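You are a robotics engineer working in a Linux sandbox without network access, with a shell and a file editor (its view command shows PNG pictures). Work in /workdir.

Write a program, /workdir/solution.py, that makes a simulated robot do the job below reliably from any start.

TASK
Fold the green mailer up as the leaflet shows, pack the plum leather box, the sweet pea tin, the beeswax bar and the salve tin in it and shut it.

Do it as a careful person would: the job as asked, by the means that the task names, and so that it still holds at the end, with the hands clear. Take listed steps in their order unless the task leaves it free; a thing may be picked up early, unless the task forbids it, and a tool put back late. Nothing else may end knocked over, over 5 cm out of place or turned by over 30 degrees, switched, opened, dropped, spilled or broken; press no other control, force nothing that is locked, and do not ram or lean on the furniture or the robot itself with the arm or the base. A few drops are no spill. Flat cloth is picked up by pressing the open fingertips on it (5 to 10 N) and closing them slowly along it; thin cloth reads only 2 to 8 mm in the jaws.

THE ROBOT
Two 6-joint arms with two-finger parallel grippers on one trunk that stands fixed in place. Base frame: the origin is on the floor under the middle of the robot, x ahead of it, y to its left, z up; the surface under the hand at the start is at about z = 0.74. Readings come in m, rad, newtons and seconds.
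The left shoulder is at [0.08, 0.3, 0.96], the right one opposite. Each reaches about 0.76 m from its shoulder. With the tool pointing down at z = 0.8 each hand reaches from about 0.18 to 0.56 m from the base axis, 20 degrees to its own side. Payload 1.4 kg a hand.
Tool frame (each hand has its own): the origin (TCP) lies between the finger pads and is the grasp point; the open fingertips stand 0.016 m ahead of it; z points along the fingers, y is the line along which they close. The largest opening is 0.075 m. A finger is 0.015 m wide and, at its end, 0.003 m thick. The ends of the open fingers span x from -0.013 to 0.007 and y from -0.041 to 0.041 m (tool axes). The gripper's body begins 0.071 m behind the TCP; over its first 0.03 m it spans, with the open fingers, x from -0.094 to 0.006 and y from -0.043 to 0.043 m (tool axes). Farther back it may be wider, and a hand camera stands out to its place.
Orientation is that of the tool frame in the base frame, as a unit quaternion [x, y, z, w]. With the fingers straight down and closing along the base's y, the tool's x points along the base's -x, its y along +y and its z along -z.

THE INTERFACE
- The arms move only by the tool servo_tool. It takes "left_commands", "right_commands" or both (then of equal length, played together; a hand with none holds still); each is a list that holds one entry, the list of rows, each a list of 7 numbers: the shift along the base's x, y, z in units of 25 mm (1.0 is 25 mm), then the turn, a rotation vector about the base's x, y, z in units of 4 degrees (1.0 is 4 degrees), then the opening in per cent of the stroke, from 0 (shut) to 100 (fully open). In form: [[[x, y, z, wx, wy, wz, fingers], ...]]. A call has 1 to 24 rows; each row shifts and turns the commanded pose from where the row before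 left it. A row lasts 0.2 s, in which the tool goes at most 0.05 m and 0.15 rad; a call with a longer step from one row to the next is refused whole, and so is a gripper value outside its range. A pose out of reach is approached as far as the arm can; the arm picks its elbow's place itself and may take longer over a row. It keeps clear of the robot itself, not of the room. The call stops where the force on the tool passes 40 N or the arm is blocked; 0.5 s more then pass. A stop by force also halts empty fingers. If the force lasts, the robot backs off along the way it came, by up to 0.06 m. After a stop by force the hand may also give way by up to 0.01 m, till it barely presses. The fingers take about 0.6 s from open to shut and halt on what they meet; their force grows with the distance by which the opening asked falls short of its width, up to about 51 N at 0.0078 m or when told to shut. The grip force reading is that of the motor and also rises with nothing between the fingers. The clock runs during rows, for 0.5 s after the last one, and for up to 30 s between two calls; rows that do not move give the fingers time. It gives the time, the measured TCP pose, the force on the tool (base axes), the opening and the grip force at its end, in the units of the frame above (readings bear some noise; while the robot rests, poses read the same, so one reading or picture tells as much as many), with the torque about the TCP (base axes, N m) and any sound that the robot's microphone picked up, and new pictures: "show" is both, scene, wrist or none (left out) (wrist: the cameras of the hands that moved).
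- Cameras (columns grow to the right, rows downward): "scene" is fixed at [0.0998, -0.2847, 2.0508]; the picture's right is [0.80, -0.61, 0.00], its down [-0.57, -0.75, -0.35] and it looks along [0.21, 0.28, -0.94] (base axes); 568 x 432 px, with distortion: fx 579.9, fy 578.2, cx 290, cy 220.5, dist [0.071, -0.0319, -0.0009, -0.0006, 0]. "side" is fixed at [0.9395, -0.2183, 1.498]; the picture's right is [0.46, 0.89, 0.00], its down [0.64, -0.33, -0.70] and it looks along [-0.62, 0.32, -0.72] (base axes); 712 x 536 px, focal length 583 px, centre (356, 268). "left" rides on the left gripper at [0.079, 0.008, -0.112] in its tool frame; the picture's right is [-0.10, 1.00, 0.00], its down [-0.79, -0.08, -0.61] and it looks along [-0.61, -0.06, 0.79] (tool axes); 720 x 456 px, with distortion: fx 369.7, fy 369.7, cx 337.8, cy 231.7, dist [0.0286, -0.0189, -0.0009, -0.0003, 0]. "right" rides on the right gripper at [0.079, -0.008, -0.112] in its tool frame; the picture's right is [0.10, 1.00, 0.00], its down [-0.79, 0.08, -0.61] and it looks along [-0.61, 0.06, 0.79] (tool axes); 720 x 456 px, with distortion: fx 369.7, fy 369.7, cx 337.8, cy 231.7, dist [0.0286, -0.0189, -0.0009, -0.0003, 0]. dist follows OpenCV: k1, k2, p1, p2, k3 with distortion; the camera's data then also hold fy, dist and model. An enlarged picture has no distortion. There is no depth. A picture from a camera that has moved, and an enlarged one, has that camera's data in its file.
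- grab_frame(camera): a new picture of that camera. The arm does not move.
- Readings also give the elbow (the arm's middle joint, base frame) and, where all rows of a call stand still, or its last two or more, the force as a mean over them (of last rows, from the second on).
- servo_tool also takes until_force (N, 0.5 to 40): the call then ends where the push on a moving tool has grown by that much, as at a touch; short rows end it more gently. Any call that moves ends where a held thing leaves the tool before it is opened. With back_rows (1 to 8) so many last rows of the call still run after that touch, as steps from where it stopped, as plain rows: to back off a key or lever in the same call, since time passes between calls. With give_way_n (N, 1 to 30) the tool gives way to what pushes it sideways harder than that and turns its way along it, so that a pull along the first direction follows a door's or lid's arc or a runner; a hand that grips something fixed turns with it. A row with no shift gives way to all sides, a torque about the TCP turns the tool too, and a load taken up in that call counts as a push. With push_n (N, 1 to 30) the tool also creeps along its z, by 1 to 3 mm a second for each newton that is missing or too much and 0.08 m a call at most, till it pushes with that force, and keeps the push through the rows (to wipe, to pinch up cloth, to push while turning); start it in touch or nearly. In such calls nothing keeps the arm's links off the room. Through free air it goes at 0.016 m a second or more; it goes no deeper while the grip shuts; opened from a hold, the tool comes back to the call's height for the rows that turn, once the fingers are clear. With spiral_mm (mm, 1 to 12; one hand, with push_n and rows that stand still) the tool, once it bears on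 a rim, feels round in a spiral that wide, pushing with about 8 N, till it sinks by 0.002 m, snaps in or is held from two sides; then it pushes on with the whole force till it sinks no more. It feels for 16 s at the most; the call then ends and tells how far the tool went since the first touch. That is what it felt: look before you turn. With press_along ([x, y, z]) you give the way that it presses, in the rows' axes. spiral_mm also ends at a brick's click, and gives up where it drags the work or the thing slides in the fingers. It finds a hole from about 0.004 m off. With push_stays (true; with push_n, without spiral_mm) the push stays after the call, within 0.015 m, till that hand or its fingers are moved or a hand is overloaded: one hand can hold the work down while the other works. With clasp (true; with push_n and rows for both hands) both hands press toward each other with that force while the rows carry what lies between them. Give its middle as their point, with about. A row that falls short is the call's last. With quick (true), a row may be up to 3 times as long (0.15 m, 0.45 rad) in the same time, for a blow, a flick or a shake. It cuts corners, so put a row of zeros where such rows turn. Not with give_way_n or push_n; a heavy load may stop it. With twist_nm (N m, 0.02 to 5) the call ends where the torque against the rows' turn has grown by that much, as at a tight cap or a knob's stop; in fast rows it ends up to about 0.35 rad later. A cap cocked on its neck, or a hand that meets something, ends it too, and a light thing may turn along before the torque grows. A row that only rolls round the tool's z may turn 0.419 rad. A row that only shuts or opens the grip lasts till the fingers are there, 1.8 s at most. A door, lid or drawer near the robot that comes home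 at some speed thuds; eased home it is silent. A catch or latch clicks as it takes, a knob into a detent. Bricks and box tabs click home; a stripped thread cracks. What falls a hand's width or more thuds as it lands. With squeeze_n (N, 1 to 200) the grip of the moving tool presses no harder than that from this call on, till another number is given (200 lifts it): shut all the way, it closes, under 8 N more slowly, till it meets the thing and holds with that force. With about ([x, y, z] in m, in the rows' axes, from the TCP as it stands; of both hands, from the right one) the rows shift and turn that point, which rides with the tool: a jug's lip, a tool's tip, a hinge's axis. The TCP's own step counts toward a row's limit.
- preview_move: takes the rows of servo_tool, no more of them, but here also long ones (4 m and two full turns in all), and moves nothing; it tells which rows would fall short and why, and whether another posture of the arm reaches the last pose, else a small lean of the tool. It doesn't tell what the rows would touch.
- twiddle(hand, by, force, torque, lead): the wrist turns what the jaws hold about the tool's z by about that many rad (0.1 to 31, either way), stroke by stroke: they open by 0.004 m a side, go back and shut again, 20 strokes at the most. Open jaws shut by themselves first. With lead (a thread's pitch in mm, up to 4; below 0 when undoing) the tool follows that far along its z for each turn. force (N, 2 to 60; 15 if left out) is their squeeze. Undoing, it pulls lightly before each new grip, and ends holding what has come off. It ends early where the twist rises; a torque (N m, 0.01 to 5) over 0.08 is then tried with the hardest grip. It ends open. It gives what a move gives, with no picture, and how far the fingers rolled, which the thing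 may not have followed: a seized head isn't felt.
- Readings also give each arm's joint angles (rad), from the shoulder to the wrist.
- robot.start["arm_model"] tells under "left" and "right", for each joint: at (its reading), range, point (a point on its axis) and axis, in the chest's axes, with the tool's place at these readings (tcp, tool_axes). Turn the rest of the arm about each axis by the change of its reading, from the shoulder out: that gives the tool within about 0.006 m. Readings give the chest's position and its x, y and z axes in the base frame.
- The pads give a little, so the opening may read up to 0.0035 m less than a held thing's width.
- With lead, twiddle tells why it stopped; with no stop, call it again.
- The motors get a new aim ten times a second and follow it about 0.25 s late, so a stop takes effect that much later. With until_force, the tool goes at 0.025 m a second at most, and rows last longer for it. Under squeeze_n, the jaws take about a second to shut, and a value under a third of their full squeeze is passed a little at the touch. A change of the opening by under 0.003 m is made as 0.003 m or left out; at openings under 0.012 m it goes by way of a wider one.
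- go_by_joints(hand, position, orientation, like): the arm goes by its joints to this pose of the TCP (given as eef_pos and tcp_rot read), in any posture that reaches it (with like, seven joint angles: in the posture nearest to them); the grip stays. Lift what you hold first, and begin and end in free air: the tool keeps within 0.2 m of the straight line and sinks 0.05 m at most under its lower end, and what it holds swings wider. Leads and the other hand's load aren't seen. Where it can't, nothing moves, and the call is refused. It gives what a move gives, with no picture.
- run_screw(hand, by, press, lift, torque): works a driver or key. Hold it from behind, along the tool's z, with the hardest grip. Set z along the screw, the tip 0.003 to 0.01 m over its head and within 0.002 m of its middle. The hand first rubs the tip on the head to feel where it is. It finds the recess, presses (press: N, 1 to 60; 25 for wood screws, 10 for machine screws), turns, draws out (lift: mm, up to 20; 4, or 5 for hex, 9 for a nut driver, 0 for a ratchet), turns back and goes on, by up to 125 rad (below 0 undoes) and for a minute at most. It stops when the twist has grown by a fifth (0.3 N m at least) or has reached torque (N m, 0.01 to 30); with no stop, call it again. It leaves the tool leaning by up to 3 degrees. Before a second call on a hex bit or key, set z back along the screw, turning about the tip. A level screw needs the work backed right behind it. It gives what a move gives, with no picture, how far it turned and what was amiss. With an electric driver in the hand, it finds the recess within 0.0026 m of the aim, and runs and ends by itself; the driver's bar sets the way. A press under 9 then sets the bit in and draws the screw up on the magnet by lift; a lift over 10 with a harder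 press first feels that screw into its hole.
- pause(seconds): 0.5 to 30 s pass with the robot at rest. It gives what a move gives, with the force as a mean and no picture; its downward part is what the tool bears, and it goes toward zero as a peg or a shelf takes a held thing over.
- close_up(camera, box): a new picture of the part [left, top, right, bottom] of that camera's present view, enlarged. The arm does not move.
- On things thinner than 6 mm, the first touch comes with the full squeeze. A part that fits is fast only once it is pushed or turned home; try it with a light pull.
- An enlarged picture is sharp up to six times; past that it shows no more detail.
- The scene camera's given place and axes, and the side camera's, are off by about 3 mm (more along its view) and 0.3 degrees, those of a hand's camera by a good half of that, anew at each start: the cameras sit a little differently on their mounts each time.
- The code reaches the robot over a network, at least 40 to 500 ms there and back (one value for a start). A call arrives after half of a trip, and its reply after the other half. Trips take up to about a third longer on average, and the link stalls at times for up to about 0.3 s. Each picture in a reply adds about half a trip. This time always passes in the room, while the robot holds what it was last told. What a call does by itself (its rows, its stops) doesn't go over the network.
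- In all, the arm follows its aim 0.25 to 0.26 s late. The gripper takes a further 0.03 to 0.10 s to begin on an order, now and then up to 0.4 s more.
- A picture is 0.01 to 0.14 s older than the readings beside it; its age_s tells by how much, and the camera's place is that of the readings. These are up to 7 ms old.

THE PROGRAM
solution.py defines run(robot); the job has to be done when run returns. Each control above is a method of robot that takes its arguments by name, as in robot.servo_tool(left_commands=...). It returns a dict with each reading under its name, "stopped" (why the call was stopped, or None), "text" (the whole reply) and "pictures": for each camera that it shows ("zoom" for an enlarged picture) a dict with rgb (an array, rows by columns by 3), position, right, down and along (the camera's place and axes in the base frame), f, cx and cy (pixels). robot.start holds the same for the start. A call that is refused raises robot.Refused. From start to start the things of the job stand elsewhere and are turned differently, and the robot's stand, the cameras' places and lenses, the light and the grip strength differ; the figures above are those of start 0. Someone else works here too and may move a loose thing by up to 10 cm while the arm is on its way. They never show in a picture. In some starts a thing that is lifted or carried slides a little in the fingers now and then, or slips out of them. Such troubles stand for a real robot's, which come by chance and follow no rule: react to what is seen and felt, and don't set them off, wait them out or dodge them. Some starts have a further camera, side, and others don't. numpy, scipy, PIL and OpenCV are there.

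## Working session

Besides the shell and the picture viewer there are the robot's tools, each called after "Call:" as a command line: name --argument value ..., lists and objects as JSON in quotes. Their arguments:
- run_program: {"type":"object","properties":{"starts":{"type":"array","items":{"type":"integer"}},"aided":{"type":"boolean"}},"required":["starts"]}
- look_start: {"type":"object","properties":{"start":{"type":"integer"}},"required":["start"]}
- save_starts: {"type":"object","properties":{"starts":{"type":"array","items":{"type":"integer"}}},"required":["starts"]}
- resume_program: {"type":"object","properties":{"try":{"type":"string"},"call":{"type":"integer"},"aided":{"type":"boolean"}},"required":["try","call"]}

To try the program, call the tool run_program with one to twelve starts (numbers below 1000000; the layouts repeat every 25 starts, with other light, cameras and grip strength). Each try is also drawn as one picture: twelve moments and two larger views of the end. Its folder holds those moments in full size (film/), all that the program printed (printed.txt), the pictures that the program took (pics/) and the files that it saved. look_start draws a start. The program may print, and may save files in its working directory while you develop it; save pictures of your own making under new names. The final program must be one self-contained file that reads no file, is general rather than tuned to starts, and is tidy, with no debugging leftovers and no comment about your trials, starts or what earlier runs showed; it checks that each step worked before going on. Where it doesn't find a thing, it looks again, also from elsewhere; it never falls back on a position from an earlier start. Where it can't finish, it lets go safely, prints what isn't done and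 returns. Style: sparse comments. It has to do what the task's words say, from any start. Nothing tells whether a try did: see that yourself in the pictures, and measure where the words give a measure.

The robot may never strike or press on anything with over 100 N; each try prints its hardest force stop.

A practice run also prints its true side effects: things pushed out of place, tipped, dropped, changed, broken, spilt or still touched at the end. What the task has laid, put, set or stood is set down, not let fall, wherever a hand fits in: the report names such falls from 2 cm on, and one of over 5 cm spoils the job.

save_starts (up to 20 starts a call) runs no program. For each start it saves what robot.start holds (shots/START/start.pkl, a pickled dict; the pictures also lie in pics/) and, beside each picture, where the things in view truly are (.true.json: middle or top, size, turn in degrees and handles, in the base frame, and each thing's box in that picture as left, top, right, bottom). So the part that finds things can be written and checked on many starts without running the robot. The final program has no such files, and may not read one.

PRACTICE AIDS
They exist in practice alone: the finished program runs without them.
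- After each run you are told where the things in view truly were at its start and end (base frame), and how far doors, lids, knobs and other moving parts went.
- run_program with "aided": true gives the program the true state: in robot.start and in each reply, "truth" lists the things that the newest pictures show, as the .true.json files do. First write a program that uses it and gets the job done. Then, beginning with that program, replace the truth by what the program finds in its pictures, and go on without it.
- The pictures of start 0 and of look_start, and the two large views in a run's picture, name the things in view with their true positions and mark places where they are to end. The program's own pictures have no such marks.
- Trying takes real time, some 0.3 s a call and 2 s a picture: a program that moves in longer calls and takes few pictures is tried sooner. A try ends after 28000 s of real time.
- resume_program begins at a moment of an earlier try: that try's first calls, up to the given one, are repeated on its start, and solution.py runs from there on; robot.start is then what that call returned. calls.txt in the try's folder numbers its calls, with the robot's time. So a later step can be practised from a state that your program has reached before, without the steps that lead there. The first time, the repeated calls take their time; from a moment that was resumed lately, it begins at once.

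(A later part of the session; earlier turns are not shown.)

```bash
cd /workdir; cat src/k_job.py
```

```text
TRIES, SETBACKS = 5, 12
NUDGES = mm((8, 0, 0), (-8, 0, 0), (18, 0, 0), (0, 25, 0), (0, -25, 0))


class Job(Packer):
    """Chooses each step from what is seen of the mailer and the items, so that one that failed is taken again."""

    def __init__(self, robot):
        super().__init__(robot)
        self.goal, self.astray, self.checked, self.stuck = None, False, False, set()

    def find_mailer(self, views):
        belief = self.belief
        belief.set('place', (0.38, 0, 0), belief.first[belief.at['place']])
        if belief.search(views, 0.208, rad(45)) < 0.4:
            return False
        seen, found = sum(belief.fit(views).values())
        return found > max(40, 0.5 * seen)

    def lookouts(self, turn, lean, height, aside):
        """Clear poses from which the hands' cameras see the blank."""
        middle, space, aims = apply(self.belief.M, (0.03, 0, 0)), self.space(), {}
        for hand, s in SIDE.items():
            R = rot(EZ, -s * rad(turn)) @ DOWN @ rot(EY, rad(lean[0])) @ rot(EX, s * rad(lean[1]))
            wanted = middle + 0.11 * R[:, 0] * (1, 1, 0) + (0, s * aside, height)
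            offsets = np.array(list(product(steps(-0.1, 0.1, 0.025), s * steps(0, 0.12, 0.03), (0, 0.03))))
            T = pose(R, wanted + offsets)
            cost = space.cost(hand, T, SPAN, 0.012) + 1e3 * (s * (T[:, 1, 3] - middle[1] / 2) < 0.12)
            aims[hand] = Aim(T[(cost + 100 * np.linalg.norm(offsets, axis=1)).argmin()], SPAN)
            space = space.beside(hand, aims[hand].T, SPAN)
        return aims

    def survey(self):
        """Find the blank and the items, and learn the arms' offsets by looking at the blank from several sides."""
        pictures = {camera: self.call('grab_frame', camera=camera)['pictures'][camera] if self.fixed else picture
                    for camera, picture in self.robot.start['pictures'].items()}
        self.fixed = {camera: self.view(camera, picture) for camera, picture in pictures.items() if camera not in HANDS}
        views = list(self.fixed.values())
        if not self.find_mailer(views if self.tries['find the mailer'] > 1 else [self.fixed['scene']]):
            aside = self.tries['find the mailer'] % 2 * 0.1 * EY
            self.move({hand: [Aim(shifted(arm.T, 0.03 * EZ)), Aim(shifted(PARKED[hand].T, SIDE[hand] * aside))] for hand, arm in self.arms.items()})
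            return
        self.belief.fit([self.view(camera, picture) for camera, picture in pictures.items() if camera != 'scene'])
        self.home, self.edge = self.belief.M[:3, 3], self.outline()[:, 0].min() - 0.015
        for arm in self.arms.values():
            arm.aim = Aim(arm.T, STROKE)
        for lookout in ((100, (10, 10), 0.1, 0.06), (30, (0, -14), 0.13, 0.08), (85, (-12, 0), 0.08, 0.03)):
            self.arrange(self.lookouts(*lookout))
            views += self.look(HANDS)[0]
        for view in views:
            self.belief.aim(view)
        self.seek(views)

    def in_the_way(self, goal):
        room = self.crowding(np.concatenate([apply(T, ITEMS[name].rim) for name, (T, _) in self.things.items()]), goal)
        return [name for name, part in zip(self.things, np.split(room, len(self.things))) if part.min() < 0.008]

    def choose_place(self):
        """Where to fold: within easy reach, on the table, short of the leaflet and with few items in the way."""
        places = []
        for x, y, turn in product(steps(0.37, 0.42, 0.01), steps(-0.11, 0.11, 0.02), (0, -4, 4)):
            beyond = max(self.edge + 0.119 - x, x - self.home[0] - 0.088, abs(y - self.home[1]) - 0.1, 0)
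            cost = ((x - 0.39) / 0.015) ** 2 + (y / 0.06) ** 2 + (turn / 3) ** 2 + (beyond / 0.002) ** 2
            places.append((cost, pose(rot(EZ, rad(55 * y - 3 * np.sign(y) + turn)), (x, y, TABLE_Z))))
        return min((M for cost, M in places if cost < min(places, key=itemgetter(0))[0] + 12), key=lambda M: next(
            cost for cost, other in places if other is M) + sum(30 if name in self.stuck else 6 for name in self.in_the_way(M)))

    def clearing(self, goal):
        for name in self.in_the_way(goal):
            if name not in self.stuck:
                return f'move the {name} aside', lambda: self.clear(name, goal)

    def nearer(self, name):
        """The free hands, the one nearer to this item first."""
        return sorted((hand for hand in HANDS if not self.grips(hand)), key=lambda hand: -SIDE[hand] * self.things[name][0][1, 3])

    def clear(self, name, goal):
        plan = cheapest((self.plan_fetch(hand, name, goal) for hand in self.nearer(name)), 40)
        if plan:
            self.carry(plan, name)
        else:
            self.stuck.add(name)
            self.goal = self.choose_place()

    def plan_wall(self, hand, wall, angles, goal=None):
        """A hoist of a wall by this hand's ear to one of these angles; on the way, the mailer is dragged to the goal."""
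        M, now, plans = self.belief.M, self.belief.angles[wall], []
        for angle in angles:
            states = [{wall: a} for a in steps(now, angle if goal is None else 35, 12)]
            if goal is not None:
                states += [{wall: 35, 'floor': between(M, goal, share)} for share in (0.25, 0.5, 0.75)]
                states += [{wall: a, 'floor': goal} for a in (*steps(35, angle, 12), angle - 15, 32)]
            plans.append(dearer(self.plan_hoist(hand, wall, states), 2 * (angles[0] - angle)))
            if plans[-1] and plans[-1].cost < 25:
                break
        return cheapest(plans)

    def turn_wall(self, wall, angles, goal=None):
        """Pry one of a wall's ears up, take it by both edges and turn the wall by it."""
        def plans():
            for hand in sorted(HANDS, key=lambda hand: -SIDE[hand] * self.belief.M[1, 3]):
                plan, ear = self.plan_wall(hand, wall, angles, goal), f'{hand} {wall} ear'
                if plan and self.belief.angles[ear] < 9:
                    plan = dearer(self.plan_pry(hand, wall), plan.cost + 15)
                yield dearer(plan, 20 * self.tries[ear] + 25 * (goal is None and SIDE[hand] * self.belief.M[1, 3] < 0))

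        plan = best_plan(plans(), f'{wall} wall', 30)
        hand, ear = plan.hand, f'{plan.hand} {wall} ear'
        self.tries[ear] += 1
        if self.belief.angles[ear] < 9:
            self.pry(plan)
            self.creased(ear, 40)
            self.review(ear)
            if self.belief.angles[ear] < 9:
                self.watch_for_items(apply(self.belief.poses()[ear], PANELS[ear].spots.mean(0)))
                raise Failure('the ear did not rise')
            plan = best_plan([self.plan_wall(hand, wall, angles, goal)], 'ear')
        self.hoist(plan)
        return ear, max(state[wall] for state in plan.states)

    def watch_for_items(self, point):
        """See whether an item has been put where a finger was to go."""
        views = [*map(self.grab, HANDS), *self.zooms(point, 0.14)]
        for name, (T, _) in list(self.things.items()):
            if np.linalg.norm(T[:3, 3] - point) < 0.2:
                self.spot(name, views, pose(p=(*point[:2], T[2, 3])), 0.1, SURE)

    def start_back(self):
        ear, angle = self.turn_wall('back', (65, 55, 45), self.goal)
        self.let_go()
        self.belief.put(self.goal, 0.006)
        self.creased('back', angle - 10)
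        self.review('back', ear)

    def plan_back(self, hand, reach):
        angles = [*steps(min(self.belief.angles['back'], 100) - 1, 118, 12), 124, 128, 131, 140, 150]
        spots = [mm(np.interp(a, (50, 85, 118, 124, 131), (reach, 200, 180, 160, 121)), SIDE[hand] * np.interp(a, (25, 50, 90, 131), (128, 116, 102, 70)), 0)
                 for a in angles]
        return self.plan_push(hand, ('back', f'{hand} wing', 'lid', 'tuck'), spots, [{'back': a} for a in angles], SIDES[OTHER[hand]][::2], 16)

    def fold_back(self):
        """Fold the back wall far over, so that it springs back to upright."""
        self.push(best_plan((self.plan_back(hand, reach) for reach in (195, 178) for hand in HANDS), 'lid', 70))
        self.review('back', 'lid', 'left back ear', 'right back ear')

    def start_front(self):
        ear, angle = self.turn_wall('front', (55, 48, 41))
        self.belief.set('front', rad(angle - 4), rad(6))
        self.review('front', ear)

    def stand_front(self):
        hands = [hand for hand in HANDS if not self.grips(hand)]
        self.grip_front(best_plan((dearer(self.plan_grip(hand), self.belief.angles[f'{hand} front ear']) for hand in hands), 'front wall'))
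        self.belief.loosen('place', (0.006, 0.006, 0.03))
        self.review(None, 'left front ear', 'right front ear')

    def fold_ear(self, hand, wall):
        ear = f'{hand} {wall} ear'
        states = [{ear: a} for a in steps(self.belief.angles[ear] - 1, 158, 15)]
        spots = [mm(x, SIDE[hand] * y, 0) for x, y in {'front': ((-104, 150), (-112, 155), (-95, 145)), 'back': ((93, 150), (104, 155), (88, 142))}[wall]]
        self.push(best_plan((self.plan_push(hand, (ear,), spot, states) for spot in spots), ear, 50))
        self.review(ear, wall)

    def raise_back(self, hand):
        states = [{'back': a} for a in steps(self.belief.angles['back'] - 3, 95, 8)]
        spots = [mm(x, SIDE[hand] * y, 0) for x, y in ((200, 104), (230, 104), (175, 104), (250, 85))]
        self.push(best_plan((self.plan_push(hand, (f'{hand} wing', 'lid'), spot, states) for spot in spots), 'lid', 25))
        self.review('back', 'lid')

    def brace(self, hand):
        self.bridge(best_plan([self.plan_bridge(hand)], 'ears'))
        self.review()

    def lift_side(self, hand):
        (outer, *others), tries = SIDES[hand], self.tries[f'lift the {hand} side']
        self.pry(best_plan([self.plan_flap(hand, *((6, 3), (4.5, 5), (6, 8))[tries % 3])], 'side'))
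        self.creased(outer, 56)
        self.review(outer, *others)
        if self.belief.angles[outer] < 12:
            self.watch_for_items(apply(self.belief.M, (0, 0.27 * SIDE[hand], 0)))

    def fold_side(self, hand):
        self.roll_side(best_plan([self.plan_side(hand)], 'side'))
        if self.holding == hand:
            self.review(None, 'front', 'back')
        else:
            self.belief.loosen('place', (0.004, 0.004, 0.02))
            self.look(folds=SIDES[hand])

    def shift_box(self, goal):
        if self.grip not in ('front', 'side'):
            self.grip_side(next(hand for hand in HANDS if SIDES[hand][0] in self.belief.locked))
        self.slide(goal)

    def nudge_box(self):
        self.astray = False
        self.shift_box(shifted(self.goal, NUDGES[(self.tries['shift the mailer'] - 1) % len(NUDGES)]))

    def centre_box(self):
        """Slide the box to the middle, as far as the items beside it allow."""
        self.goal = BOX_PLACE
        for share in (1, 0.75, 0.5, 0.25):
            goal = between(self.belief.M, BOX_PLACE, share)
            if all(abs(T[1, 3] - goal[1, 3]) > 0.21 or (goal - self.belief.M)[1, 3] * T[1, 3] < 0
                   for name, (T, _) in self.things.items() if name not in self.packed):
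                shift, turn = distance(self.belief.M, goal)
                return self.shift_box(goal) if shift > 0.012 or turn > rad(4) else None

    def pack(self):
        """Pack an item; failing that, bring one nearer; failing that, slide the box away from one."""
        self.let_go()
        names, M = [name for name in ITEMS if name not in self.packed], self.belief.M
        found = []
        for planner, extra, which in ((self.plan_pack, 0, 0), (self.plan_fetch, 25, 0), (self.plan_pack, 0, 1)):
            for name in names:
                T = inv(M) @ self.things[name][0]
                plan = dearer(planner(self.nearer(name)[which], name), extra + 40 * bool(extra) * self.tries['fetch ' + name])
                if not plan and np.all(np.abs(T[:2, 3]) < (0.06, 0.1)):
                    self.packed[name] = T
                    return
                found += [(plan, name)] * bool(plan)
                if plan and plan.cost < 30 + extra:
                    break
            else:
                continue
            break
        if not found:
            return self.shift_box(shifted(M, -0.04 * np.sign((self.things[names[0]][0] - M)[1, 3]) * EY))
        plan, name = min(found, key=lambda pair: pair[0].cost)
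        self.tries['fetch ' + name] += not plan.boxed
        self.checked = False
        self.carry(plan, name)

    def check_contents(self):
        self.arrange(PARKED)
        views, _ = self.look()
        unseen = [name for name in ITEMS if not self.spot(name, views, self.things[name][0], 0.03, LIKELY)]
        views = self.tiles() if unseen else ()
        for name in unseen:
            self.spot(name, views, pose(p=(0.45, 0, TABLE_Z + ITEMS[name].half[2])), (0.3, 0.53), SURE + 0.03)
        self.checked = True

    def crease_tuck(self):
        hand = HANDS[1 - self.tries['fold the tuck'] % 2]
        self.grip_side(OTHER[hand])
        self.fold_tuck(best_plan((self.plan_tuck(hand, *angles) for angles in ((110, -13), (102, -15), (96, -20))), 'tuck', 15))
        self.review('tuck', 'lid')

    def crease_wing(self, hand):
        self.grip_side(OTHER[hand])
        self.fold_wing(best_plan([self.plan_wing(hand)], 'wing'), 0.019 - 0.003 * self.tries[f'fold the {hand} wing'])
        self.review(f'{hand} wing', 'lid')

    def shut_lid(self):
        self.let_go()
        self.backstop(best_plan((dearer(self.plan_backstop(hand), 10 * self.tries[hand + ' backstop']) for hand in HANDS), 'back wall', 0))
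        self.tries[self.holding + ' backstop'] += 1
        self.shut(best_plan((self.plan_shut(OTHER[self.holding], slope) for slope in (15, 25, 35)), 'lid', 0))
        self.belief.set('lid', rad(88), rad(20))
        self.belief.set('tuck', rad(90), rad(5))
        self.review('lid')
        self.arrange(PARKED)
        self.review('lid', 'tuck')

    def press_lid(self):
        plan = best_plan(map(self.plan_press, HANDS), 'lid')
        self.press(plan.hand, self.begin(plan)[0].T, HOLD)
        self.arrange(PARKED)
        self.belief.loosen('lid', rad(5))
        self.review('lid')

    def folding(self):
        angles, locked = self.belief.angles, len(self.belief.locked)
        if self.grip == 'front' and angles['front'] < 75 or self.grip == 'ears' and min(angles['front'], angles['back']) < 84:
            return 'take a new hold', lambda: (self.let_go(), self.review('front', 'back'))
        if not locked and self.grip not in ('front', 'ears'):
            if angles['front'] > 30:
                return 'stand the front wall up', self.stand_front
            self.goal = self.choose_place() if self.goal is None else self.goal
            shift, turn = distance(self.belief.M, self.goal)
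            if angles['back'] < 10 or angles['back'] < 40 and (shift > 0.016 or turn > rad(7)) and self.tries['start the back wall'] < 3:
                return self.clearing(self.goal) or ('start the back wall', self.start_back)
            if angles['back'] < 80 - 8 * self.tries['fold the back wall']:
                return 'fold the back wall', self.fold_back
            return self.clearing(self.belief.M) or ('start the front wall', self.start_front)
        if self.astray and self.grip != 'ears':
            return 'shift the mailer', self.nudge_box
        if locked == 6:
            return None
        if not self.grip:
            return 'hold the box', lambda: self.grip_side(next(hand for hand in HANDS if SIDES[hand][0] in self.belief.locked))
        hand = OTHER[self.holding]
        for wall in ('front', 'back'):
            if angles[f'{hand} {wall} ear'] < 76 - 6 * self.tries[f'fold the {hand} {wall} ear']:
                return f'fold the {hand} {wall} ear', lambda: self.fold_ear(hand, wall)
        if self.grip == 'front':
            if angles['back'] < 68:
                return 'raise the back wall', lambda: self.raise_back(hand)
            return 'brace the walls', lambda: self.brace(hand)
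        if angles[f'{hand} outer'] < 12:
            return self.clearing(self.belief.M) or (f'lift the {hand} side', lambda: self.lift_side(hand))
        return f'fold the {hand} side', lambda: self.fold_side(hand)

    def packing(self):
        if not self.tries['centre the box']:
            return 'centre the box', self.centre_box
        if len(self.packed) < len(ITEMS):
            return f'pack item {len(self.packed) + 1} of {len(ITEMS)}', self.pack
        if not self.checked:
            return 'check the contents', self.check_contents
        if not self.tries['centre the packed box']:
            return 'centre the packed box', self.centre_box

    def closing(self):
        angles = self.belief.angles
        lid = angles['lid'] + angles['back'] - 90
        if lid < 68:
            if angles['tuck'] < 40:
                return 'fold the tuck', self.crease_tuck
            for hand in sorted(HANDS, key=self.grips):
                if angles[f'{hand} wing'] < 77:
                    return f'fold the {hand} wing', lambda: self.crease_wing(hand)
            return 'shut the lid', self.shut_lid
        if lid < 88 - self.tries['press the lid home']:
            return 'press the lid home', self.press_lid

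    def next_step(self):
        if self.home is None:
            return 'find the mailer', self.survey
        for name in ITEMS:
            if name not in self.things:
                return f'find the {name}', self.seek
        return self.folding() or self.packing() or self.closing()

    def withdraw(self, hand):
        """Take a hand off whatever it may touch."""
        aim, other = self.arms[hand].aim, self.arms[OTHER[hand]].aim
        if aim.gap < 0.005 < self.arms[hand].gap + 0.003 and self.arms[hand].gap > 0.001:
            self.move({hand: [Aim(aim.T, min(self.arms[hand].gap + 0.02, STROKE), rows=3)]}, squeeze_n=200)
        gap, space = self.arms[hand].aim.gap, self.space().beside(OTHER[hand], other.T, other.gap, other.push)
        if aim.push.any() or space.cost(hand, aim.T[None], gap, 0.006)[0] > 30:
            self.move({hand: [Aim(aim.T), Aim(self.way_off(hand, aim.T, gap, space))]}, 0.012)

    def recover(self, failure):
        self.cargo.clear()
        stalled = isinstance(failure, NoPlan)
        if self.holding and (self.grip not in ('front', 'ears', 'side') or stalled and self.grip == 'ears' or not self.arms[self.holding].aim.push.any()):
            self.let_go()
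        for hand in HANDS:
            if hand != self.holding:
                self.withdraw(hand)
        self.astray |= stalled
        self.belief.loosen('place', (0.004, 0.004, 0.02))
        self.review(None, *set(FOLDS) - self.belief.locked)

    def work(self):
        """Returns what could not be done, or None."""
        troubles, setbacks = (Failure, ValueError, self.robot.Refused), 0
        for what, step in iter(self.next_step, None):
            setbacks += self.tries[what] > 0
            self.tries[what] += 1
            if self.tries[what] > TRIES or setbacks > SETBACKS:
                with suppress(*troubles):
                    self.let_go()
                    self.arrange(PARKED)
                return what
            self.announce(what)
            try:
                step()
            except troubles as failure:
                print(f'Could not {what} at this try: {failure}')
                self.trouble(failure)
                with suppress(*troubles):
                    self.recover(failure)
```

```bash
cd /workdir; cat src/h_lid.py src/i_pack.py src/x_base.py
```

```text
# Shutting: angles of the lid and the tuck, the tool's lean toward the robot, the push away from the robot.
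SHUT = ((12, 68, -5, 0), (28, 68, -8, 0), (42, 68, -6, 0.5), (48, 80, 0, 2.5), (50, 96, 12, 4.2), (51, 108, 19, 5), (52, 115, 22, 5.3), (68, 113, 30, 4.8))
PRESS = ((72, 14), (81, 8), (90, 4))
LID_END = 0.2635


class Lid(Work):
    """The strokes that fold the tuck and the wings and shut the lid."""

    def plan_tuck(self, hand, angle, lid):
        s, now = SIDE[hand], self.belief.angles
        states = [{'tuck': a, 'lid': np.interp(a, (max(40, now['tuck']), angle), (now['lid'], lid))} for a in steps(now['tuck'], angle, 13)]
        frames = np.array([self.belief.poses(state)['tuck'] for state in states])
        options, strokes = list(product(range(20, 86, 5), (1, -1), (24, 34), (45, 66))), []
        for slant, sign, along, across in options:
            z = -np.cos(rad(slant)) * EX - s * np.sin(rad(slant)) * EY
            path = frames @ by_tip(facing(z, sign * np.cross(EZ, z)), LID_END * EX + mm(along, s * across, 1.4))
            strokes.append([shifted(path[0], -0.06 * path[0][:3, 2]), *path[[0, *range(len(path))]]])
        stations = [Station(self.room(hand), 0.044), Station(self.room(hand, None, ['tuck']), 0.044)]
        stations += [Station(self.room(hand, state, ['tuck']), 0.004) for state in states]
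        best, worst = choose(hand, np.array(strokes), stations, [((slant - 50) / 20) ** 2 for slant, *_ in options])
        log('   tuck', hand, round(worst), options[best])
        if worst < TIGHT:
            entry, _, *path = strokes[best]
            plan = Plan(worst, hand, Aim(entry, 0.044), [Aim(T, 0) for T in path])
            plan.states = states
            return plan

    def fold_tuck(self, plan):
        """Pinch the tuck and turn it."""
        hand, (grip, *arc) = plan.hand, self.begin(plan)
        self.move({hand: [Aim(shifted(grip.T, -0.045 * grip.T[:3, 2]), rows=2), Aim(grip.T)]}, 0.015)
        self.move({hand: [Aim(grip.T, 0.015), Aim(grip.T, 0, rows=3)]}, rest=1, squeeze_n=40)
        self.move({hand: arc}, 0.012, 0.11, rest=1)
        self.report()
        self.creased('tuck', plan.states[-1]['tuck'] - 5)
        back = [aim for aim, state in zip(arc, plan.states[1:]) if state['tuck'] > self.belief.angles['tuck'] - 7][::-1]
        T = back[-1].T
        self.move({hand: back + [Aim(T, 0.03, rows=4), Aim(shifted(T, -0.06 * T[:3, 2]))]}, 0.018, 0.13, squeeze_n=200)

    def plan_wing(self, hand):
        """One open finger swings the wing round, while the other passes behind the lid."""
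        s, wing, now, gap = SIDE[hand], f'{hand} wing', self.belief.angles, 0.066
        angles = steps(min(now[wing], 90) - 1, 135, 14)
        states = [{wing: a, 'lid': now['lid'] + 8 * np.cos(rad(a)) * min((a - angles[0]) / 20, 1)} for a in angles]
        frames = [self.belief.poses(state)[wing] for state in states]
        points = [apply(frame, mm(192, s * 140, -3 * np.clip(np.cos(rad(a)) * 2, 0, 1))) for a, frame in zip(angles, frames)]
        points.insert(0, points[0] - 0.018 * frames[0][:3, 2])
        lid, options, strokes = self.belief.poses()['lid'][:3, :3], list(product(range(20, 61, 8), (0, -12, 12, 24))), []
        for slant, swing in options:
            R = lid @ rot(EX, s * rad(swing)) @ facing(-np.sin(rad(slant)) * EX - s * np.cos(rad(slant)) * EY, EX)
            strokes.append([by_tip(R, point, TIP + (0.005, np.sign(R[:, 1] @ lid[:, 2]) * gap / 2, 0)) for point in points])
        pushes = [1.15 * crease(wing, a, angles[0]) / 0.044 * frame[:3, 2] for a, frame in zip(angles, frames)]
        stations = [Station(self.room(hand), gap)] + [Station(self.room(hand, state, [wing]), gap, push) for state, push in zip(states, pushes)]
        best, worst = choose(hand, np.array(strokes), stations, [((slant - 36) / 10) ** 2 + (swing / 8) ** 2 for slant, swing in options])
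        log('   wing', hand, round(worst), options[best])
        if worst < TIGHT:
            entry, *path = strokes[best]
            return Plan(worst, hand, Aim(entry, gap), [Aim(T, gap, push) for T, push in zip(path, pushes)])

    def fold_wing(self, plan, gap):
        """Swing a wing round and squeeze it flat against the lid."""
        hand, path = plan.hand, self.begin(plan)
        self.move({hand: path[:1]}, 0.01)
        self.move({hand: path[1:]}, 0.007)
        self.report()
        T = path[-1].T
        self.move({hand: [Aim(T, 0.03, path[-1].push, 3), Aim(T, gap, rows=2)]}, rest=2, squeeze_n=200)
        self.report()
        self.move({hand: [Aim(T, plan.entry.gap, rows=3), Aim(shifted(T, 0.06 * SIDE[hand] * self.belief.M[:3, 1]))]}, 0.018)
        self.creased(f'{hand} wing', 158)

    def plan_backstop(self, hand):
        """The shut fingers set on the table with their straight edge along the back wall."""
        s, gap, options = SIDE[hand], 0.006, list(product((45, 50, 55, 60), (30, 40, 50, 60), (1, 4)))
        poses = self.belief.M @ np.array([by_tip(rot(EZ, -s * rad(swing)) @ rot(EX, -s * rad(lean)) @ DOWN, mm(74, s * y, 4.7)) for lean, y, swing in options])
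        strokes = np.stack([pose(p=self.belief.M[:3, :3] @ mm(22, s * 10, 25)) @ poses, poses], 1)
        stations = [Station(self.room(hand, alone=True), gap), Station(self.space(None, ['back', 'lid', 'floor', f'{hand} back ear', *SIDES[hand]]), gap, -CLAMP * EZ)]
        best, worst = choose(hand, strokes, stations, [((y - 30) / 10) ** 2 + swing / 2 for _, y, swing in options])
        log('   backstop', hand, round(worst), options[best])
        if worst < TIGHT:
            return Plan(worst, hand, Aim(strokes[best, 0], gap), [Aim(poses[best], gap)])

    def backstop(self, plan):
        hand, (aim,) = plan.hand, self.begin(plan)
        out = self.belief.M[:3, 0]
        self.move({hand: [Aim(shifted(aim.T, 0.008 * (out + EZ)))]}, 0.012)
        self.settle([hand], 0.003)
        self.touch({hand: [Aim(shifted(aim.T, 0.003 * EZ)), Aim(aim.T, push=-2 * EZ, rows=2), Aim(aim.T, push=-CLAMP * EZ)]})
        self.hold(hand, 0.025 * (out + EZ), 'back')

    def shutting(self, slope):
        """Moments of shutting: fold angles, the point between the fingertips, the jaws' line and opening, the push.

        While the lid is high, the tool leans toward the robot by up to this slope more."""
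        now, moments = self.belief.angles, []
        fallen = now['back'] - 90
        keys = [key for key in SHUT if key[0] > min(now['lid'] + fallen + 5, 47)]
        for lid, tuck, lean, force in [(now['lid'] + fallen, now['tuck'], keys[0][2], 0), *keys]:
            state, high = {'lid': lid - fallen, 'tuck': tuck}, np.interp(lid, (0, 44), (1, 0))
            frames, across = panel_poses(np.eye(4), {**now, **state}), rot(EY, -rad(lean + high * slope)) @ EX
            tip, normal = apply(frames['tuck'], (LID_END + 0.037) * EX), frames['lid'][:3, 2]
            gap = min(max((frames['lid'][:3, 3] - tip) @ normal / (across @ normal), 0.03) + 0.04 * high, 0.073)
            moments.append((state, tip + gap / 2 * across, across, gap, (force, 0, -1.6)))
        state, middle, across, gap, _ = moments[0]
        moments.insert(0, (state, middle + mm(-10, 0, 36), across, gap, (0, 0, 0)))
        for lid, lean in PRESS:
            state, across = {'lid': lid - fallen, 'tuck': 166 - 0.85 * lid}, rot(EY, -rad(lean)) @ EX
            tip = apply(panel_poses(np.eye(4), {**now, **state})['lid'], (LID_END - 0.04) * EX)
            moments.append((state, tip - 0.035 * across, across, 0.07, (0, 0, -2.5)))
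        return moments

    def plan_shut(self, hand, slope):
        """One finger leads the lid down while the other bends the tuck in behind the front wall."""
        M, s, moments = self.belief.M, SIDE[hand], self.shutting(slope)
        options, strokes = list(product((-50, -35, -20, 0), (0, 10, 20, 30), (0, 10, 20), (1, -1))), []
        for y, first, last, sign in options:
            rolls = np.interp([state['lid'] for state, *_ in moments], (0, 50), (first, last))
            strokes.append([M @ by_tip(rot(across, -s * rad(roll)) @ facing(np.cross(EY, across), sign * EY), middle + mm(0, s * y, 0),
                                       TIP + (0.006 * s * sign * min(roll / 8, 1), 0, 0)) for (_, middle, across, _, _), roll in zip(moments, rolls)])
        stations = [Station(self.room(hand, state, alone=True), gap, M[:3, :3] @ push) for state, _, _, gap, push in moments]
        wish = [((y + 50) / 10) ** 2 + (first / 15) ** 2 + (last / 8) ** 2 + (slope / 15) ** 2 for y, first, last, _ in options]
        best, worst = choose(hand, np.array(strokes), stations, wish)
        log('   shut', hand, slope, round(worst), options[best], [round(1000 * station.gap) for station in stations])
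        if worst < TIGHT:
            entry, *path = (Aim(T, station.gap, station.push) for T, station in zip(strokes[best], stations))
            return Plan(worst + wish[best], hand, entry, path)

    def shut(self, plan):
        hand, path = plan.hand, self.begin(plan)
        *lower, bent, inside = path[:-len(PRESS)]
        self.move({hand: [Aim(shifted(path[0].T, 0.012 * EZ), path[0].gap)]}, 0.012)
        self.move({hand: lower[:-2]}, 0.008, 0.06)
        self.report()
        lead = np.zeros(3)
        for aim in (*lower[-2:], bent, inside):
            self.move({hand: [Aim(shifted(aim.T, lead), aim.gap, aim.push)]}, 0.006, 0.05)
            lead = np.clip(lead + 0.9 * (aim.T - self.arms[hand].T)[:3, 3], -0.02, 0.02)
            log('      lead', (lead @ self.belief.M[:3, :3] * 1000).round(1))
            self.report()
        self.move({hand: path[-len(PRESS):]}, 0.008, 0.06)
        self.report()
        self.press(hand, path[-1].T, 12)

    def plan_press(self, hand):
        """The open fingertips on the front of the lid, once the tuck is in."""
        strokes = self.belief.M @ np.array([[by_tip(R, mm(-25, 25 * SIDE[hand], z)) for z in (125, 72)] for R in HOLDING])
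        stations = [Station(self.room(hand, alone=True), 0.04), Station(self.room(hand, None, PANELS, True), 0.04, -HOLD * EZ)]
        best, worst = choose(hand, strokes, stations, 50 * (1 + HOLDING[:, 2, 2]))
        if worst < TIGHT:
            return Plan(worst, hand, Aim(strokes[best, 0], 0.04), [Aim(strokes[best, 1], 0.04)])

    def press(self, hand, T, force):
        self.touch({hand: [Aim(T, push=-2.5 * EZ)]})
        self.move({hand: [Aim(T, push=-force * EZ, rows=4)]}, rest=2)
        self.report()
        self.move({hand: [Aim(T, push=-2 * EZ, rows=2), Aim(shifted(T, 0.02 * EZ), rows=4), Aim(shifted(T, 0.09 * EZ))]}, 0.012)
        self.report()


LATTICE = np.array(list(product(steps(-1, 1, 0.7), (-1, 0, 1), (-1, 1))))
LEANS = np.arange(0, 56, 5)
GRASPS = np.array([by_tip(rot(EY, -a) @ DOWN, mm(0, 0, -5 + 7 * np.cos(a) + 6 * np.sin(a)), mm(0, 0, 9)) for a in rad(LEANS)])
CARRY = 14
SURE, LIKELY = 0.57, 0.47
BOX_PLACE = pose(p=(0.41, 0, TABLE_Z))
BUILT = {'floor': BOX_PLACE, **{name: 90 for name in FOLDS if 'lid' not in PANELS[name].chain}}
# What the blank sweeps when it is dragged, and where the fingers pry at it: middle x, half length, half width.
SWEPT, PRYING = ((0, 68, 250), (-100, 34, 167), (85, 18, 167)), ((0, 40, 270), (-96, 22, 195))


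class Packer(Lid):
    """Finding the items, picking them up and setting them down."""

    def tiles(self):
        parts = [((x, y, TABLE_Z), (0.15, 0.2)) for x, y in product((0.32, 0.58), (0.32, -0.32))] + [((0.43, 0, TABLE_Z), (0.24, 0.13))]
        return [view for part in parts for view in self.zooms(*part)]

    def vantages(self):
        """Sets of views of the table, with the free hands in one place after another."""
        yield self.tiles()
        for x, y, turn in ((0.31, 0.3, 63), (0.42, 0.2, 0), (0.3, 0.42, 20), (0.4, 0.16, 100)):
            with suppress(Failure):
                self.arrange({hand: Aim(pose(rot(EZ, -s * rad(turn)) @ DOWN, (x, s * y, 0.96)), SPAN) for hand, s in SIDE.items() if not self.grips(hand)})
            yield [self.grab(hand) for hand in HANDS] + self.tiles()

    def seek(self, views=()):
        """Search the table for the items whose places are not known."""
        best = {name: [(0, None)] for name in ITEMS if name not in self.things}
        for views in chain([views], self.vantages()):
            for name in [name for name in best if name not in self.things and views]:
                around = pose(p=(0.45, 0, TABLE_Z + ITEMS[name].half[2]))
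                score, T = max((self.sighting(name, view, around, (0.3, 0.53)) for view in views), key=itemgetter(0))
                found = [(score, T)]
                if 0.3 < score < SURE + 0.05:
                    found += [self.sighting(name, view, T, 0.02) for view in self.zooms(T[:3, 3], 0.06)]
                log('   seek', name, [(round(float(score), 2), self.item_error(name, T)) for score, T in found])
                best[name] = [max(best[name] + found, key=itemgetter(0))]
                if best[name][0][0] > SURE:
                    self.record(name, best[name][0][1])
            if len(self.things) == len(ITEMS):
                return
        for name, ((score, T),) in best.items():
            if score > LIKELY:
                self.record(name, T)

    def crowding(self, points, goal):
        """How far these points lie from the blank's way to the goal, and from where the fingers will pry at it."""
        places = [(between(self.belief.M, goal, share), SWEPT) for share in steps(0, 1, 0.25)] + [(goal, PRYING)]
        return np.min([box_distance(points, M @ pose(p=mm(x, 0, 0)), mm(*half, 200)) for M, zones in places for x, *half in zones], 0)

    def plan_carry(self, hand, name, targets, turns, swings=(0,)):
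        """The best grasp with which an item gets to one of the targets: pairs of a pose, y along the jaws, and its drawback."""
        item, space = ITEMS[name], self.room(hand, None, [name], True)
        width = max(map(item.width, turns))

        def costs(gap, *poses):
            return sum(space.cost(hand, T.reshape(-1, 4, 4), min(gap, STROKE)).reshape(T.shape[:2]) for T in poses)

        options = list(product(turns, swings))
        picks = np.array([self.things[name][0] @ pose(rot(EZ, rad(turn + swing))) @ GRASPS for turn, swing in options])
        taking = costs(width + 0.022, picks, picks @ pose(p=-0.06 * EZ), pose(p=0.05 * EZ) @ picks) + [[(swing / 5) ** 2] for _, swing in options]
        places = np.array([T @ GRASPS for T, _ in targets])
        above = pose(p=0.095 * EZ - 0.03 * places[..., :3, 2] * (1, 1, 0)) @ places
        setting = costs(width + 0.008, places, above) + [[dislike] for _, dislike in targets]
        total = taking[:, None] + setting + (LEANS / 30) ** 2 + np.abs(solve_joints(hand, picks)[:, None] - solve_joints(hand, above)).max(-1)
        i, j, lean = np.unravel_index(total.argmin(), total.shape)
        log('   carry', hand, name, round(total.min()), options[i], LEANS[lean], round(taking[i, lean]), round(setting[j, lean]), j)
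        if total.min() < TIGHT:
            turn, swing = options[i]
            plan = Plan(total.min(), hand, Aim(picks[i, lean] @ pose(p=-0.06 * EZ), min(item.width(turn) + 0.024, STROKE)), [above[j, lean], places[j, lean]])
            plan.pick, plan.grasp = (pose(rot(EZ, rad(turn + a))) @ GRASPS[lean] for a in (swing, 0))
            plan.width, plan.boxed = item.width(turn), False
            return plan

    def plan_pack(self, hand, name):
        item, targets = ITEMS[name], []
        half = np.array([item.width(item.turns[0] + 90), item.width(item.turns[0]), 2 * item.half[2]]) / 2
        for swing, pitch, tilt in product((0, -7, 7), (0, -9, 9), (0, 5, 10) if abs(item.place[1]) > 0.03 else (0,)):
            R = rot(EX, np.sign(item.place[1]) * rad(tilt)) @ rot(EY, rad(pitch)) @ rot(EZ, rad(swing))
            targets.append((self.belief.M @ pose(R, item.place + (CARD + np.abs(R[2]) @ half) * EZ), (swing / 3) ** 2 + (pitch / 3) ** 2 + (tilt / 6) ** 2))
        plan = self.plan_carry(hand, name, targets, item.turns, (0,) if item.round else (0, -8, 8))
        if plan:
            plan.boxed = True
        return plan

    def plan_fetch(self, hand, name, goal=None):
        """A way to bring an item to a free spot from which it can be packed: beside the box, or clear of the blank's way to a goal."""
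        item, s = ITEMS[name], SIDE[hand]
        spots = np.array([(x, self.home[1] + s * y, TABLE_Z + item.half[2])
                          for x in steps(self.edge + 0.05, 0.6, 0.02) for y in steps(0.08, 0.33 - 0.02 * s, 0.02)])
        room = np.min([box_distance(spots, *box) for box in self.space(None, [name]).boxes], 0)
        clear = box_distance(spots, self.belief.M, mm(100, 170, 200)) > 0 if goal is None else self.crowding(spots, goal) > 0.048
        spots = spots[clear & (room > 0.058)]
        if not len(spots):
            return None
        ready = np.concatenate([pose(rot(EZ, rad(turn)), spots) for turn in range(-60, 61, 30)])
        later, gap = self.room(hand, None if goal is None else BUILT, [name], True), min(item.width(item.turns[0]) + 0.022, STROKE)
        tight = sum(later.cost(hand, ready @ GRASPS[5] @ pose(p=-back * EZ), gap, 0.004) for back in (0, 0.06))
        dislikes = np.minimum(tight, 200 if goal is None else 30) + (np.linalg.norm(ready[:, :2, 3] - (0.4, 0.27 * s), axis=1) / 0.05) ** 2
        plans = []
        for offsets in ((0,), (90, -90)):
            turns = [turn + offsets[0] for turn in item.turns]
            if item.width(turns[0]) < 0.065 and not (item.round and plans):
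                targets = [(ready[k] @ pose(rot(EZ, rad(offset))), dislikes[k]) for k in np.argsort(dislikes)[:24:2] for offset in offsets]
                plans.append(self.plan_carry(hand, name, targets, turns, (0,) if item.round else (0, -9, 9, -18, 18)))
        return cheapest(plans, 0)

    def refind(self, name, hand):
        """Look for an item round its last place, from the hand that hovers there."""
        T, view = self.things[name][0], self.grab(hand)
        self.tries['see the ' + name] += 1
        if not (self.spot(name, chain([view], self.zooms(T[:3, 3], 0.15)), T, 0.13, LIKELY)
                or self.spot(name, [view], T, 0.008, 0.52 - 0.12 * self.tries['see the ' + name])):
            del self.things[name]
            raise Failure(f'the {name} is not where it was')
        shift, turn = distance(T, self.things[name][0])
        if shift > 0.014 or turn > rad(12):
            raise Failure(f'the {name} has moved')

    def carry(self, plan, name):
        hand, arm, item = plan.hand, self.arms[plan.hand], ITEMS[name]
        self.alone(hand, plan.entry)
        self.refind(name, hand)
        T = self.things[name][0] @ plan.pick
        self.move({hand: [Aim(T @ pose(p=-0.028 * EZ))]}, 0.012)
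        self.settle([hand], 0.003)
        self.move({hand: [Aim(T)]}, 0.008)
        self.move({hand: [Aim(T, 0)]}, rest=1, squeeze_n=CARRY)
        if abs(arm.gap + 0.001 - plan.width) > 0.005:
            self.move({hand: [Aim(T, plan.entry.gap, rows=3), Aim(T @ pose(p=-0.06 * EZ))]}, 0.015, squeeze_n=200)
            raise Failure(f'the grip missed the {name}')
        del self.things[name]
        self.dropped.add(name)
        before, (above, place) = self.belief.M, plan.path
        self.move({hand: [Aim(shifted(T, 0.01 * EZ), rows=2), Aim(shifted(T, 0.05 * EZ))]}, 0.015, carrying=True)
        self.cargo[hand] = apply(inv(plan.grasp), LATTICE * item.half)
        try:
            self.arrange({hand: Aim(above, 0)})
            if plan.boxed:
                self.glance(hand)
                above, place = (self.belief.M @ inv(before) @ T for T in plan.path)
                if distance(above, plan.path[0])[0] > 0.012:
                    self.arrange({hand: Aim(above, 0)})
        except Failure:
            if arm.gap > plan.width - 0.008:
                self.arrange({hand: Aim(shifted(T, 0.05 * EZ), 0)})
                self.set_down(plan, name, shifted(T, 0.05 * EZ), T)
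            raise
        self.set_down(plan, name, above, place)

    def set_down(self, plan, name, above, place):
        hand = plan.hand
        self.cargo.clear()
        self.move({hand: [Aim(between(above, place, 0.1), rows=2), Aim(between(above, place, 0.72))]}, 0.012, carrying=True)
        self.settle([hand], 0.0025)
        if self.arms[hand].gap < plan.width - 0.008:
            raise Failure(f'the {name} has slipped out')
        self.move({hand: [Aim(shifted(place, 0.004 * EZ)), Aim(place, push=-1.5 * EZ, rows=2)]}, 0.006)
        self.move({hand: [Aim(place, plan.width + 0.008, rows=3), Aim(place, rows=1), Aim(between(above, place, 0.7), rows=3), Aim(above)]}, 0.018, squeeze_n=200)
        T = place @ inv(plan.grasp)
        self.record(name, pose(rot(EZ, heading(T)), T[:3, 3]))
        self.dropped.discard(name)


import pickle, os, time, traceback
np.set_printoptions(suppress=True, precision=3, linewidth=200)
LOG = open('log.txt', 'w')
def log(*a):
    print(*a, file=LOG, flush=True)
SHORT = lambda k: k.replace('left ', 'L').replace('right ', 'R').replace(' wall', '').replace('wall ', '').replace('lid wing', 'wing').replace('front ear', 'fe').replace('back ear', 'be').replace('lid tuck', 'tuck').replace(' flap', '')
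LONG = {SHORT(n): n for n in FOLDS}
ITEM_NAMES = ('plum leather box', 'sweet pea tin', 'beeswax bar', 'salve tin')
def tool(down, across):
    z = unit(down); x = unit(np.asarray(across, float) - z * (z @ across))
    return np.c_[x, np.cross(z, x), z]
class _P(pickle.Pickler):
    def persistent_id(s, o):
        if isinstance(o, type) and globals().get(o.__name__) is o: return o.__name__
class _U(pickle.Unpickler):
    def persistent_load(s, n): return globals()[n]
class X(Job):
    cheat = False; fresh = (); limit = 950
    def __init__(s, robot):
        s.n = 0; s.fing = {}; s.ang = {}; s.data = []; s.t = 0; s.trueM = None; s.true = {}; s.seen = set()
        super().__init__(robot)
        s.note(robot.start); log('wall clock', time.strftime('%X'))
    def note(s, r):
        for t in r.get('truth') or []:
            s.true[t['name']] = t
            if 'now' in t and t['name'].startswith('green'): s.ang[SHORT(t['name'][13:])] = t['now']; s.seen.add(SHORT(t['name'][13:]))
            if t['name'] == 'green mailer': s.trueM = pose(rot(EZ, rad(t['yaw'] + 90)), t['centre'][:2] + [.74]); s.tilt = t['tilt']; s.truez = t['centre'][2]
    def true_things(s):
        for n in ITEM_NAMES:
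            if n in s.true: t = s.true[n]; s.things[n] = pose(rot(EZ, rad(t['yaw'])), t['centre']), np.array(t['size']) / 2
    def show_truth(s, tag, belief=True):
        if s.trueM is None:
            log('  ', tag, s.n, f'{s.t:.0f}s', s.belief['place'], ' '.join(f'{SHORT(k)}:{v:.0f}' for k, v in s.belief.angles.items() if abs(v) > .6)); return
        b = s.belief.angles
        log('  ', tag, s.n, f'{s.t:.0f}s', 'dM', (apply(inv(s.M), s.trueM[:3, 3])[:2] * 1000).round(1).tolist(), round(deg(rotvec(s.trueM[:3, :3] @ s.M[:3, :3].T))[2], 1), f'tilt{s.tilt}' if s.tilt else '',
            ' '.join(f"{k}:{v:.0f}{'' if k in s.seen else '?'}" + (f'({b[LONG[k]]:.0f})' if k in LONG and abs(b[LONG[k]] - v) > 1.5 else '') for k, v in sorted(s.ang.items()) if abs(v) > .6 or k in LONG and abs(b[LONG[k]]) > 1.5))
        s.fresh, s.seen = s.seen, set()
    def adopt(s):
        s.belief.set('place', (*s.trueM[:2, 3], heading(s.trueM)), [1e-3, 1e-3, .01])
        for k, v in s.ang.items():
            if k in LONG and (k in s.fresh or not s.cheat): s.belief.set(LONG[k], rad(v), .01)
    def look(s, cameras=None, folds=()):
        views, count = super().look(cameras, folds)
        s.show_truth('LOOK ' + str(count.astype(int).tolist()))
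        return views, count
    def item_error(s, name, T):
        t = s.true.get(name)
        if not t: return (T[:2, 3] * 1000).round().tolist()
        return ((T[:3, 3] - t['centre']) * 1000).round().astype(int).tolist() + [round((deg(heading(T)) - t['yaw'] + 90) % 180 - 90)]
    def announce(s, what):
        s.k = getattr(s, 'k', 0) + 1
        log('STEP', s.k, what, s.tries[what], 'place', s.belief['place'] * (1, 1, 57.3), s.holding, s.grip)
        s.tries[what] -= 1; s.checkpoint(f'{s.k:02d}'); s.tries[what] += 1
        if s.t > s.limit: raise SystemExit
    def trouble(s, failure):
        log('TROUBLE', repr(failure), traceback.format_exc()[-500:] if not isinstance(failure, Failure) else '')
    def recover(s, failure):
        try: super().recover(failure)
        except Exception as e: log('TROUBLE in recover', traceback.format_exc()[-500:]); raise
    def report(s):
        if s.trueM is None: return
        s.zoom('side' if 'side' in s.fixed else 'scene', s.outline()); s.show_truth('MID')
        for h, a in s.arms.items():
            if np.abs(a.aim.push).max() > .5 and a.aim.push[2] > -10:
                d = solve_joints(h, a.sent) - a.q
                fr = FRICTION + FRICTION_RISE * np.abs(loads(h, a.q, a.push)); tau = STIFFNESS * (d - a.way * fr); J = np.array([give(h, a.q, e) * STIFFNESS for e in np.eye(3)]); w = 1 / (STIFFNESS * fr)
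                F = np.linalg.lstsq(J.T * w[:, None], tau * w, rcond=None)[0]
                log('      force', h, (F @ s.M[:3, :3]).round(1), 'ff', (a.aim.push @ s.M[:3, :3]).round(1))
    M = property(lambda s: s.belief.M)
    def checkpoint(s, name):
        d = dict(s.__dict__); d.pop('robot'); d['data'] = []
        _P(open(f'ck_{name}.pkl', 'wb')).dump(d); log('CHECKPOINT', name, s.n, f't={s.t}', time.strftime('%X'), f'cpu {time.process_time():.0f}')
    @classmethod
    def restore(c, robot, f):
        s = c.__new__(c); s.__dict__.update(_U(open('/workdir/runs/' + f, 'rb')).load()); s.robot = robot; s.n0 = s.n
        for k, v in dict(cargo={}, clicks=0, home=s.M, bounds=mm(280, 280, 440)).items(): s.__dict__.setdefault(k, v)
        s.belief.__dict__.setdefault('locked', set())
        return s
    def rewind(s, run, n):
        s.n = n; s.note(s.robot.start)
        for h, a in s.arms.items():
            a.read(s.robot.start)
            D = [d for d in pickle.load(open(f'/workdir/runs/{run}/data.pkl', 'rb')) if d['h'] == h and d['n'] <= n]
            if D:
                d = D[-1]; a.restart(d['rows'][-1][6] * STROKE / 100); a.way, a.push = d['way'], d['push']; a.path = a.links
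                a.aim = Aim(a.T, a.aim.gap, a.push); a.sent = joint_frames(h, d['cmd'])[0]
    def call(s, control, **k):
        before = {h: a.q.copy() for h, a in s.arms.items()}
        s.n += 1
        r = super().call(control, **k); s.t = r.get('time', s.t); s.note(r)
        if control == 'servo_tool':
            extra = [l[:150] for l in r['text'].split('\n') if not l.startswith(('time', 'left_', 'right_', 'chest', 'left joints', 'right joints', 'truth', 'stopped')) and l]
            log(s.n, f'{s.t:.0f}s', *[f"{h[0]} {s.tip(h).round().astype(int).tolist()} e{((a.T[:3,3]-a.aim.T[:3,3])@s.M[:3,:3]*1000).round(0).astype(int).tolist()} F{a.force.round().astype(int).tolist()} g{a.gap*1000:.0f}" for h, a in s.arms.items() if h + '_commands' in k], (r['stopped'] or '')[:90], extra or '')
            for h, a in s.arms.items():
                if h + '_commands' in k:
                    s.data.append(dict(n=s.n, h=h, q=a.q, before=before[h], cmd=solve_joints(h, a.sent), wanted=a.wanted, way=a.way, push=a.aim.push, rows=k[h + '_commands'][0], F=a.force))
            pickle.dump(s.data, open('data.pkl', 'wb'))
        return r
    def tip(s, h):
        return (apply(inv(s.M) @ s.arms[h].T, (0, s.fing.get(h, 0) * s.arms[h].gap / 2, .016)) * 1000).round(1)
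    def at(s, p, R, f=0, gap=.075, push=(0, 0, 0)):
        a = Aim(s.M @ pose(R, np.array(p) / 1000 - R @ np.array([0, f * gap / 2, .016])), gap, s.M[:3, :3] @ push); a.f = f
        return a
    def go(s, left=None, right=None, settle=False, **k):
        P = {h: v if isinstance(v, list) else [v] for h, v in (('left', left), ('right', right)) if v is not None}
        for h, v in P.items():
            for a in v:
                s.fing[h] = getattr(a, 'f', 0)
                if joint_room(solve_joints(h, a.T)) < .02: log('   TIGHT', h, solve_joints(h, a.T))
        r = s.move(P, **k)
        if settle: s.settle(P)
        return r
def guard(f):
    def run(robot):
        try: f(robot)
        except (Exception, SystemExit):
            log(traceback.format_exc()[-900:])
        log('END', time.strftime('%X'), f'cpu {time.process_time():.0f}')
    return run
```

```bash
cd /workdir; grep -n -A28 "STEP.*fold the back wall 1" runs/042_start0/log.txt | cut -c1-220 | head -60; ls runs | tail -40 | tr '\n' ' '
```

```text
49:STEP 3 fold the back wall 1 place [ 0.382  0.094 -0.427] None None
50-CHECKPOINT 03 41 t=72.8 07:30:38 cpu 19
51-   plan left 42 3 60.9 [ -19. -195.   17.]
52-   plan right 14 0 53.6 [-22. 194.  18.]
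53-42 87s l [-27, 193, 32] e[-1, 1, -1] F[-4, -1, 1] g69 r [184, -160, 22] e[-2, -1, -3] F[-1, 0, 2] g0  
54-43 88s l [-27, 192, 11] e[-2, 0, -1] F[-1, 0, 3] g69  
55-44 91s l [-25, 192, 4] e[0, 0, 1] F[0, 0, 22] g69  
56-   LOOK [109, 99] 45 91s dM [-1.4, 2.1] 0.3  Lbe:18 Lfe:1(46) back:21?
57-46 94s r [198, -132, 10] e[-1, -4, -3] F[-8, -2, 2] g0  
58-47 99s r [14, -74, 40] e[-5, -5, 8] F[-9, -4, 1] g0  
59-48 101s r [15, -85, 10] e[-6, -14, -20] F[-3, -3, 17] g0  
60-   MID 49 101s dM [-1.4, 2.1] 0.3  Lbe:18 Lfe:1(46) Rfe:1 back:18(20)
61-50 105s r [123, -133, 119] e[-1, -2, 4] F[5, 0, -2] g0  
62-   LOOK [1077, 908] 54 105s dM [-1.6, 2.3] 0.4  Lbe:18 Lfe:1 Rfe:1? Rwing:1 back:18? lid:-1
63-STEP 4 fold the back wall 2 place [ 0.383  0.094 -0.381] left None
64-CHECKPOINT 04 54 t=105.3 07:32:52 cpu 29
65-   plan left 48 3 60.9 [ -19. -195.   17.]
66-   plan right 12 0 49.7 [-22. 194.  18.]
67-55 119s r [188, -152, 13] e[-1, 1, -3] F[-8, 0, 3] g0  
68-   LOOK [108, 87] 56 119s dM [-1.4, 2.4] 0.5  Lbe:18 Lfe:1 Rfe:1? Rwing:1 back:18 lid:-1
69-57 121s r [198, -132, 3] e[-1, -4, -3] F[-10, -3, 3] g0  
70-58 127s r [158, -113, 142] e[135, -54, 101] F[-2, 0, 1] g0  
71-59 132s r [14, -84, 12] e[-7, -13, -19] F[-5, -4, 17] g0  
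72-   MID 60 132s dM [-0.4, 2.4] 0.5  Lbe:18 Lfe:1 Rfe:1 back:18 lid:-1
73-61 136s r [125, -133, 115] e[-3, -2, -5] F[-2, 0, -1] g0  
74-   LOOK [1107, 931] 65 136s dM [-1.2, 2.0] 0.2  Lbe:18 Lfe:1 Rfe:1? back:18? lid:-1
75-STEP 5 fold the back wall 3 place [ 0.383  0.094 -0.246] left None
76-CHECKPOINT 05 65 t=136.0 07:35:28 cpu 37
77-   plan left 47 3 60.9 [ -19. -195.   17.]
026_start16 026_start2 026_start22 027_start16 027_start2 027_start22 028_start16 028_start2 028_start22 028_start5 029_start16 029_start2 029_start22 029_start5 030_start16 031_start2 031_start22 031_start5 032_start22 033_start22 034_start22 035_start22 036_start22 037_start22 038_start22 039_start22 040_start22 041_start22 042_start0 042_start1 042_start13 042_start16 042_start17 042_start20 042_start22 042_start23 042_start3 042_start5 042_start7 042_start8 
```

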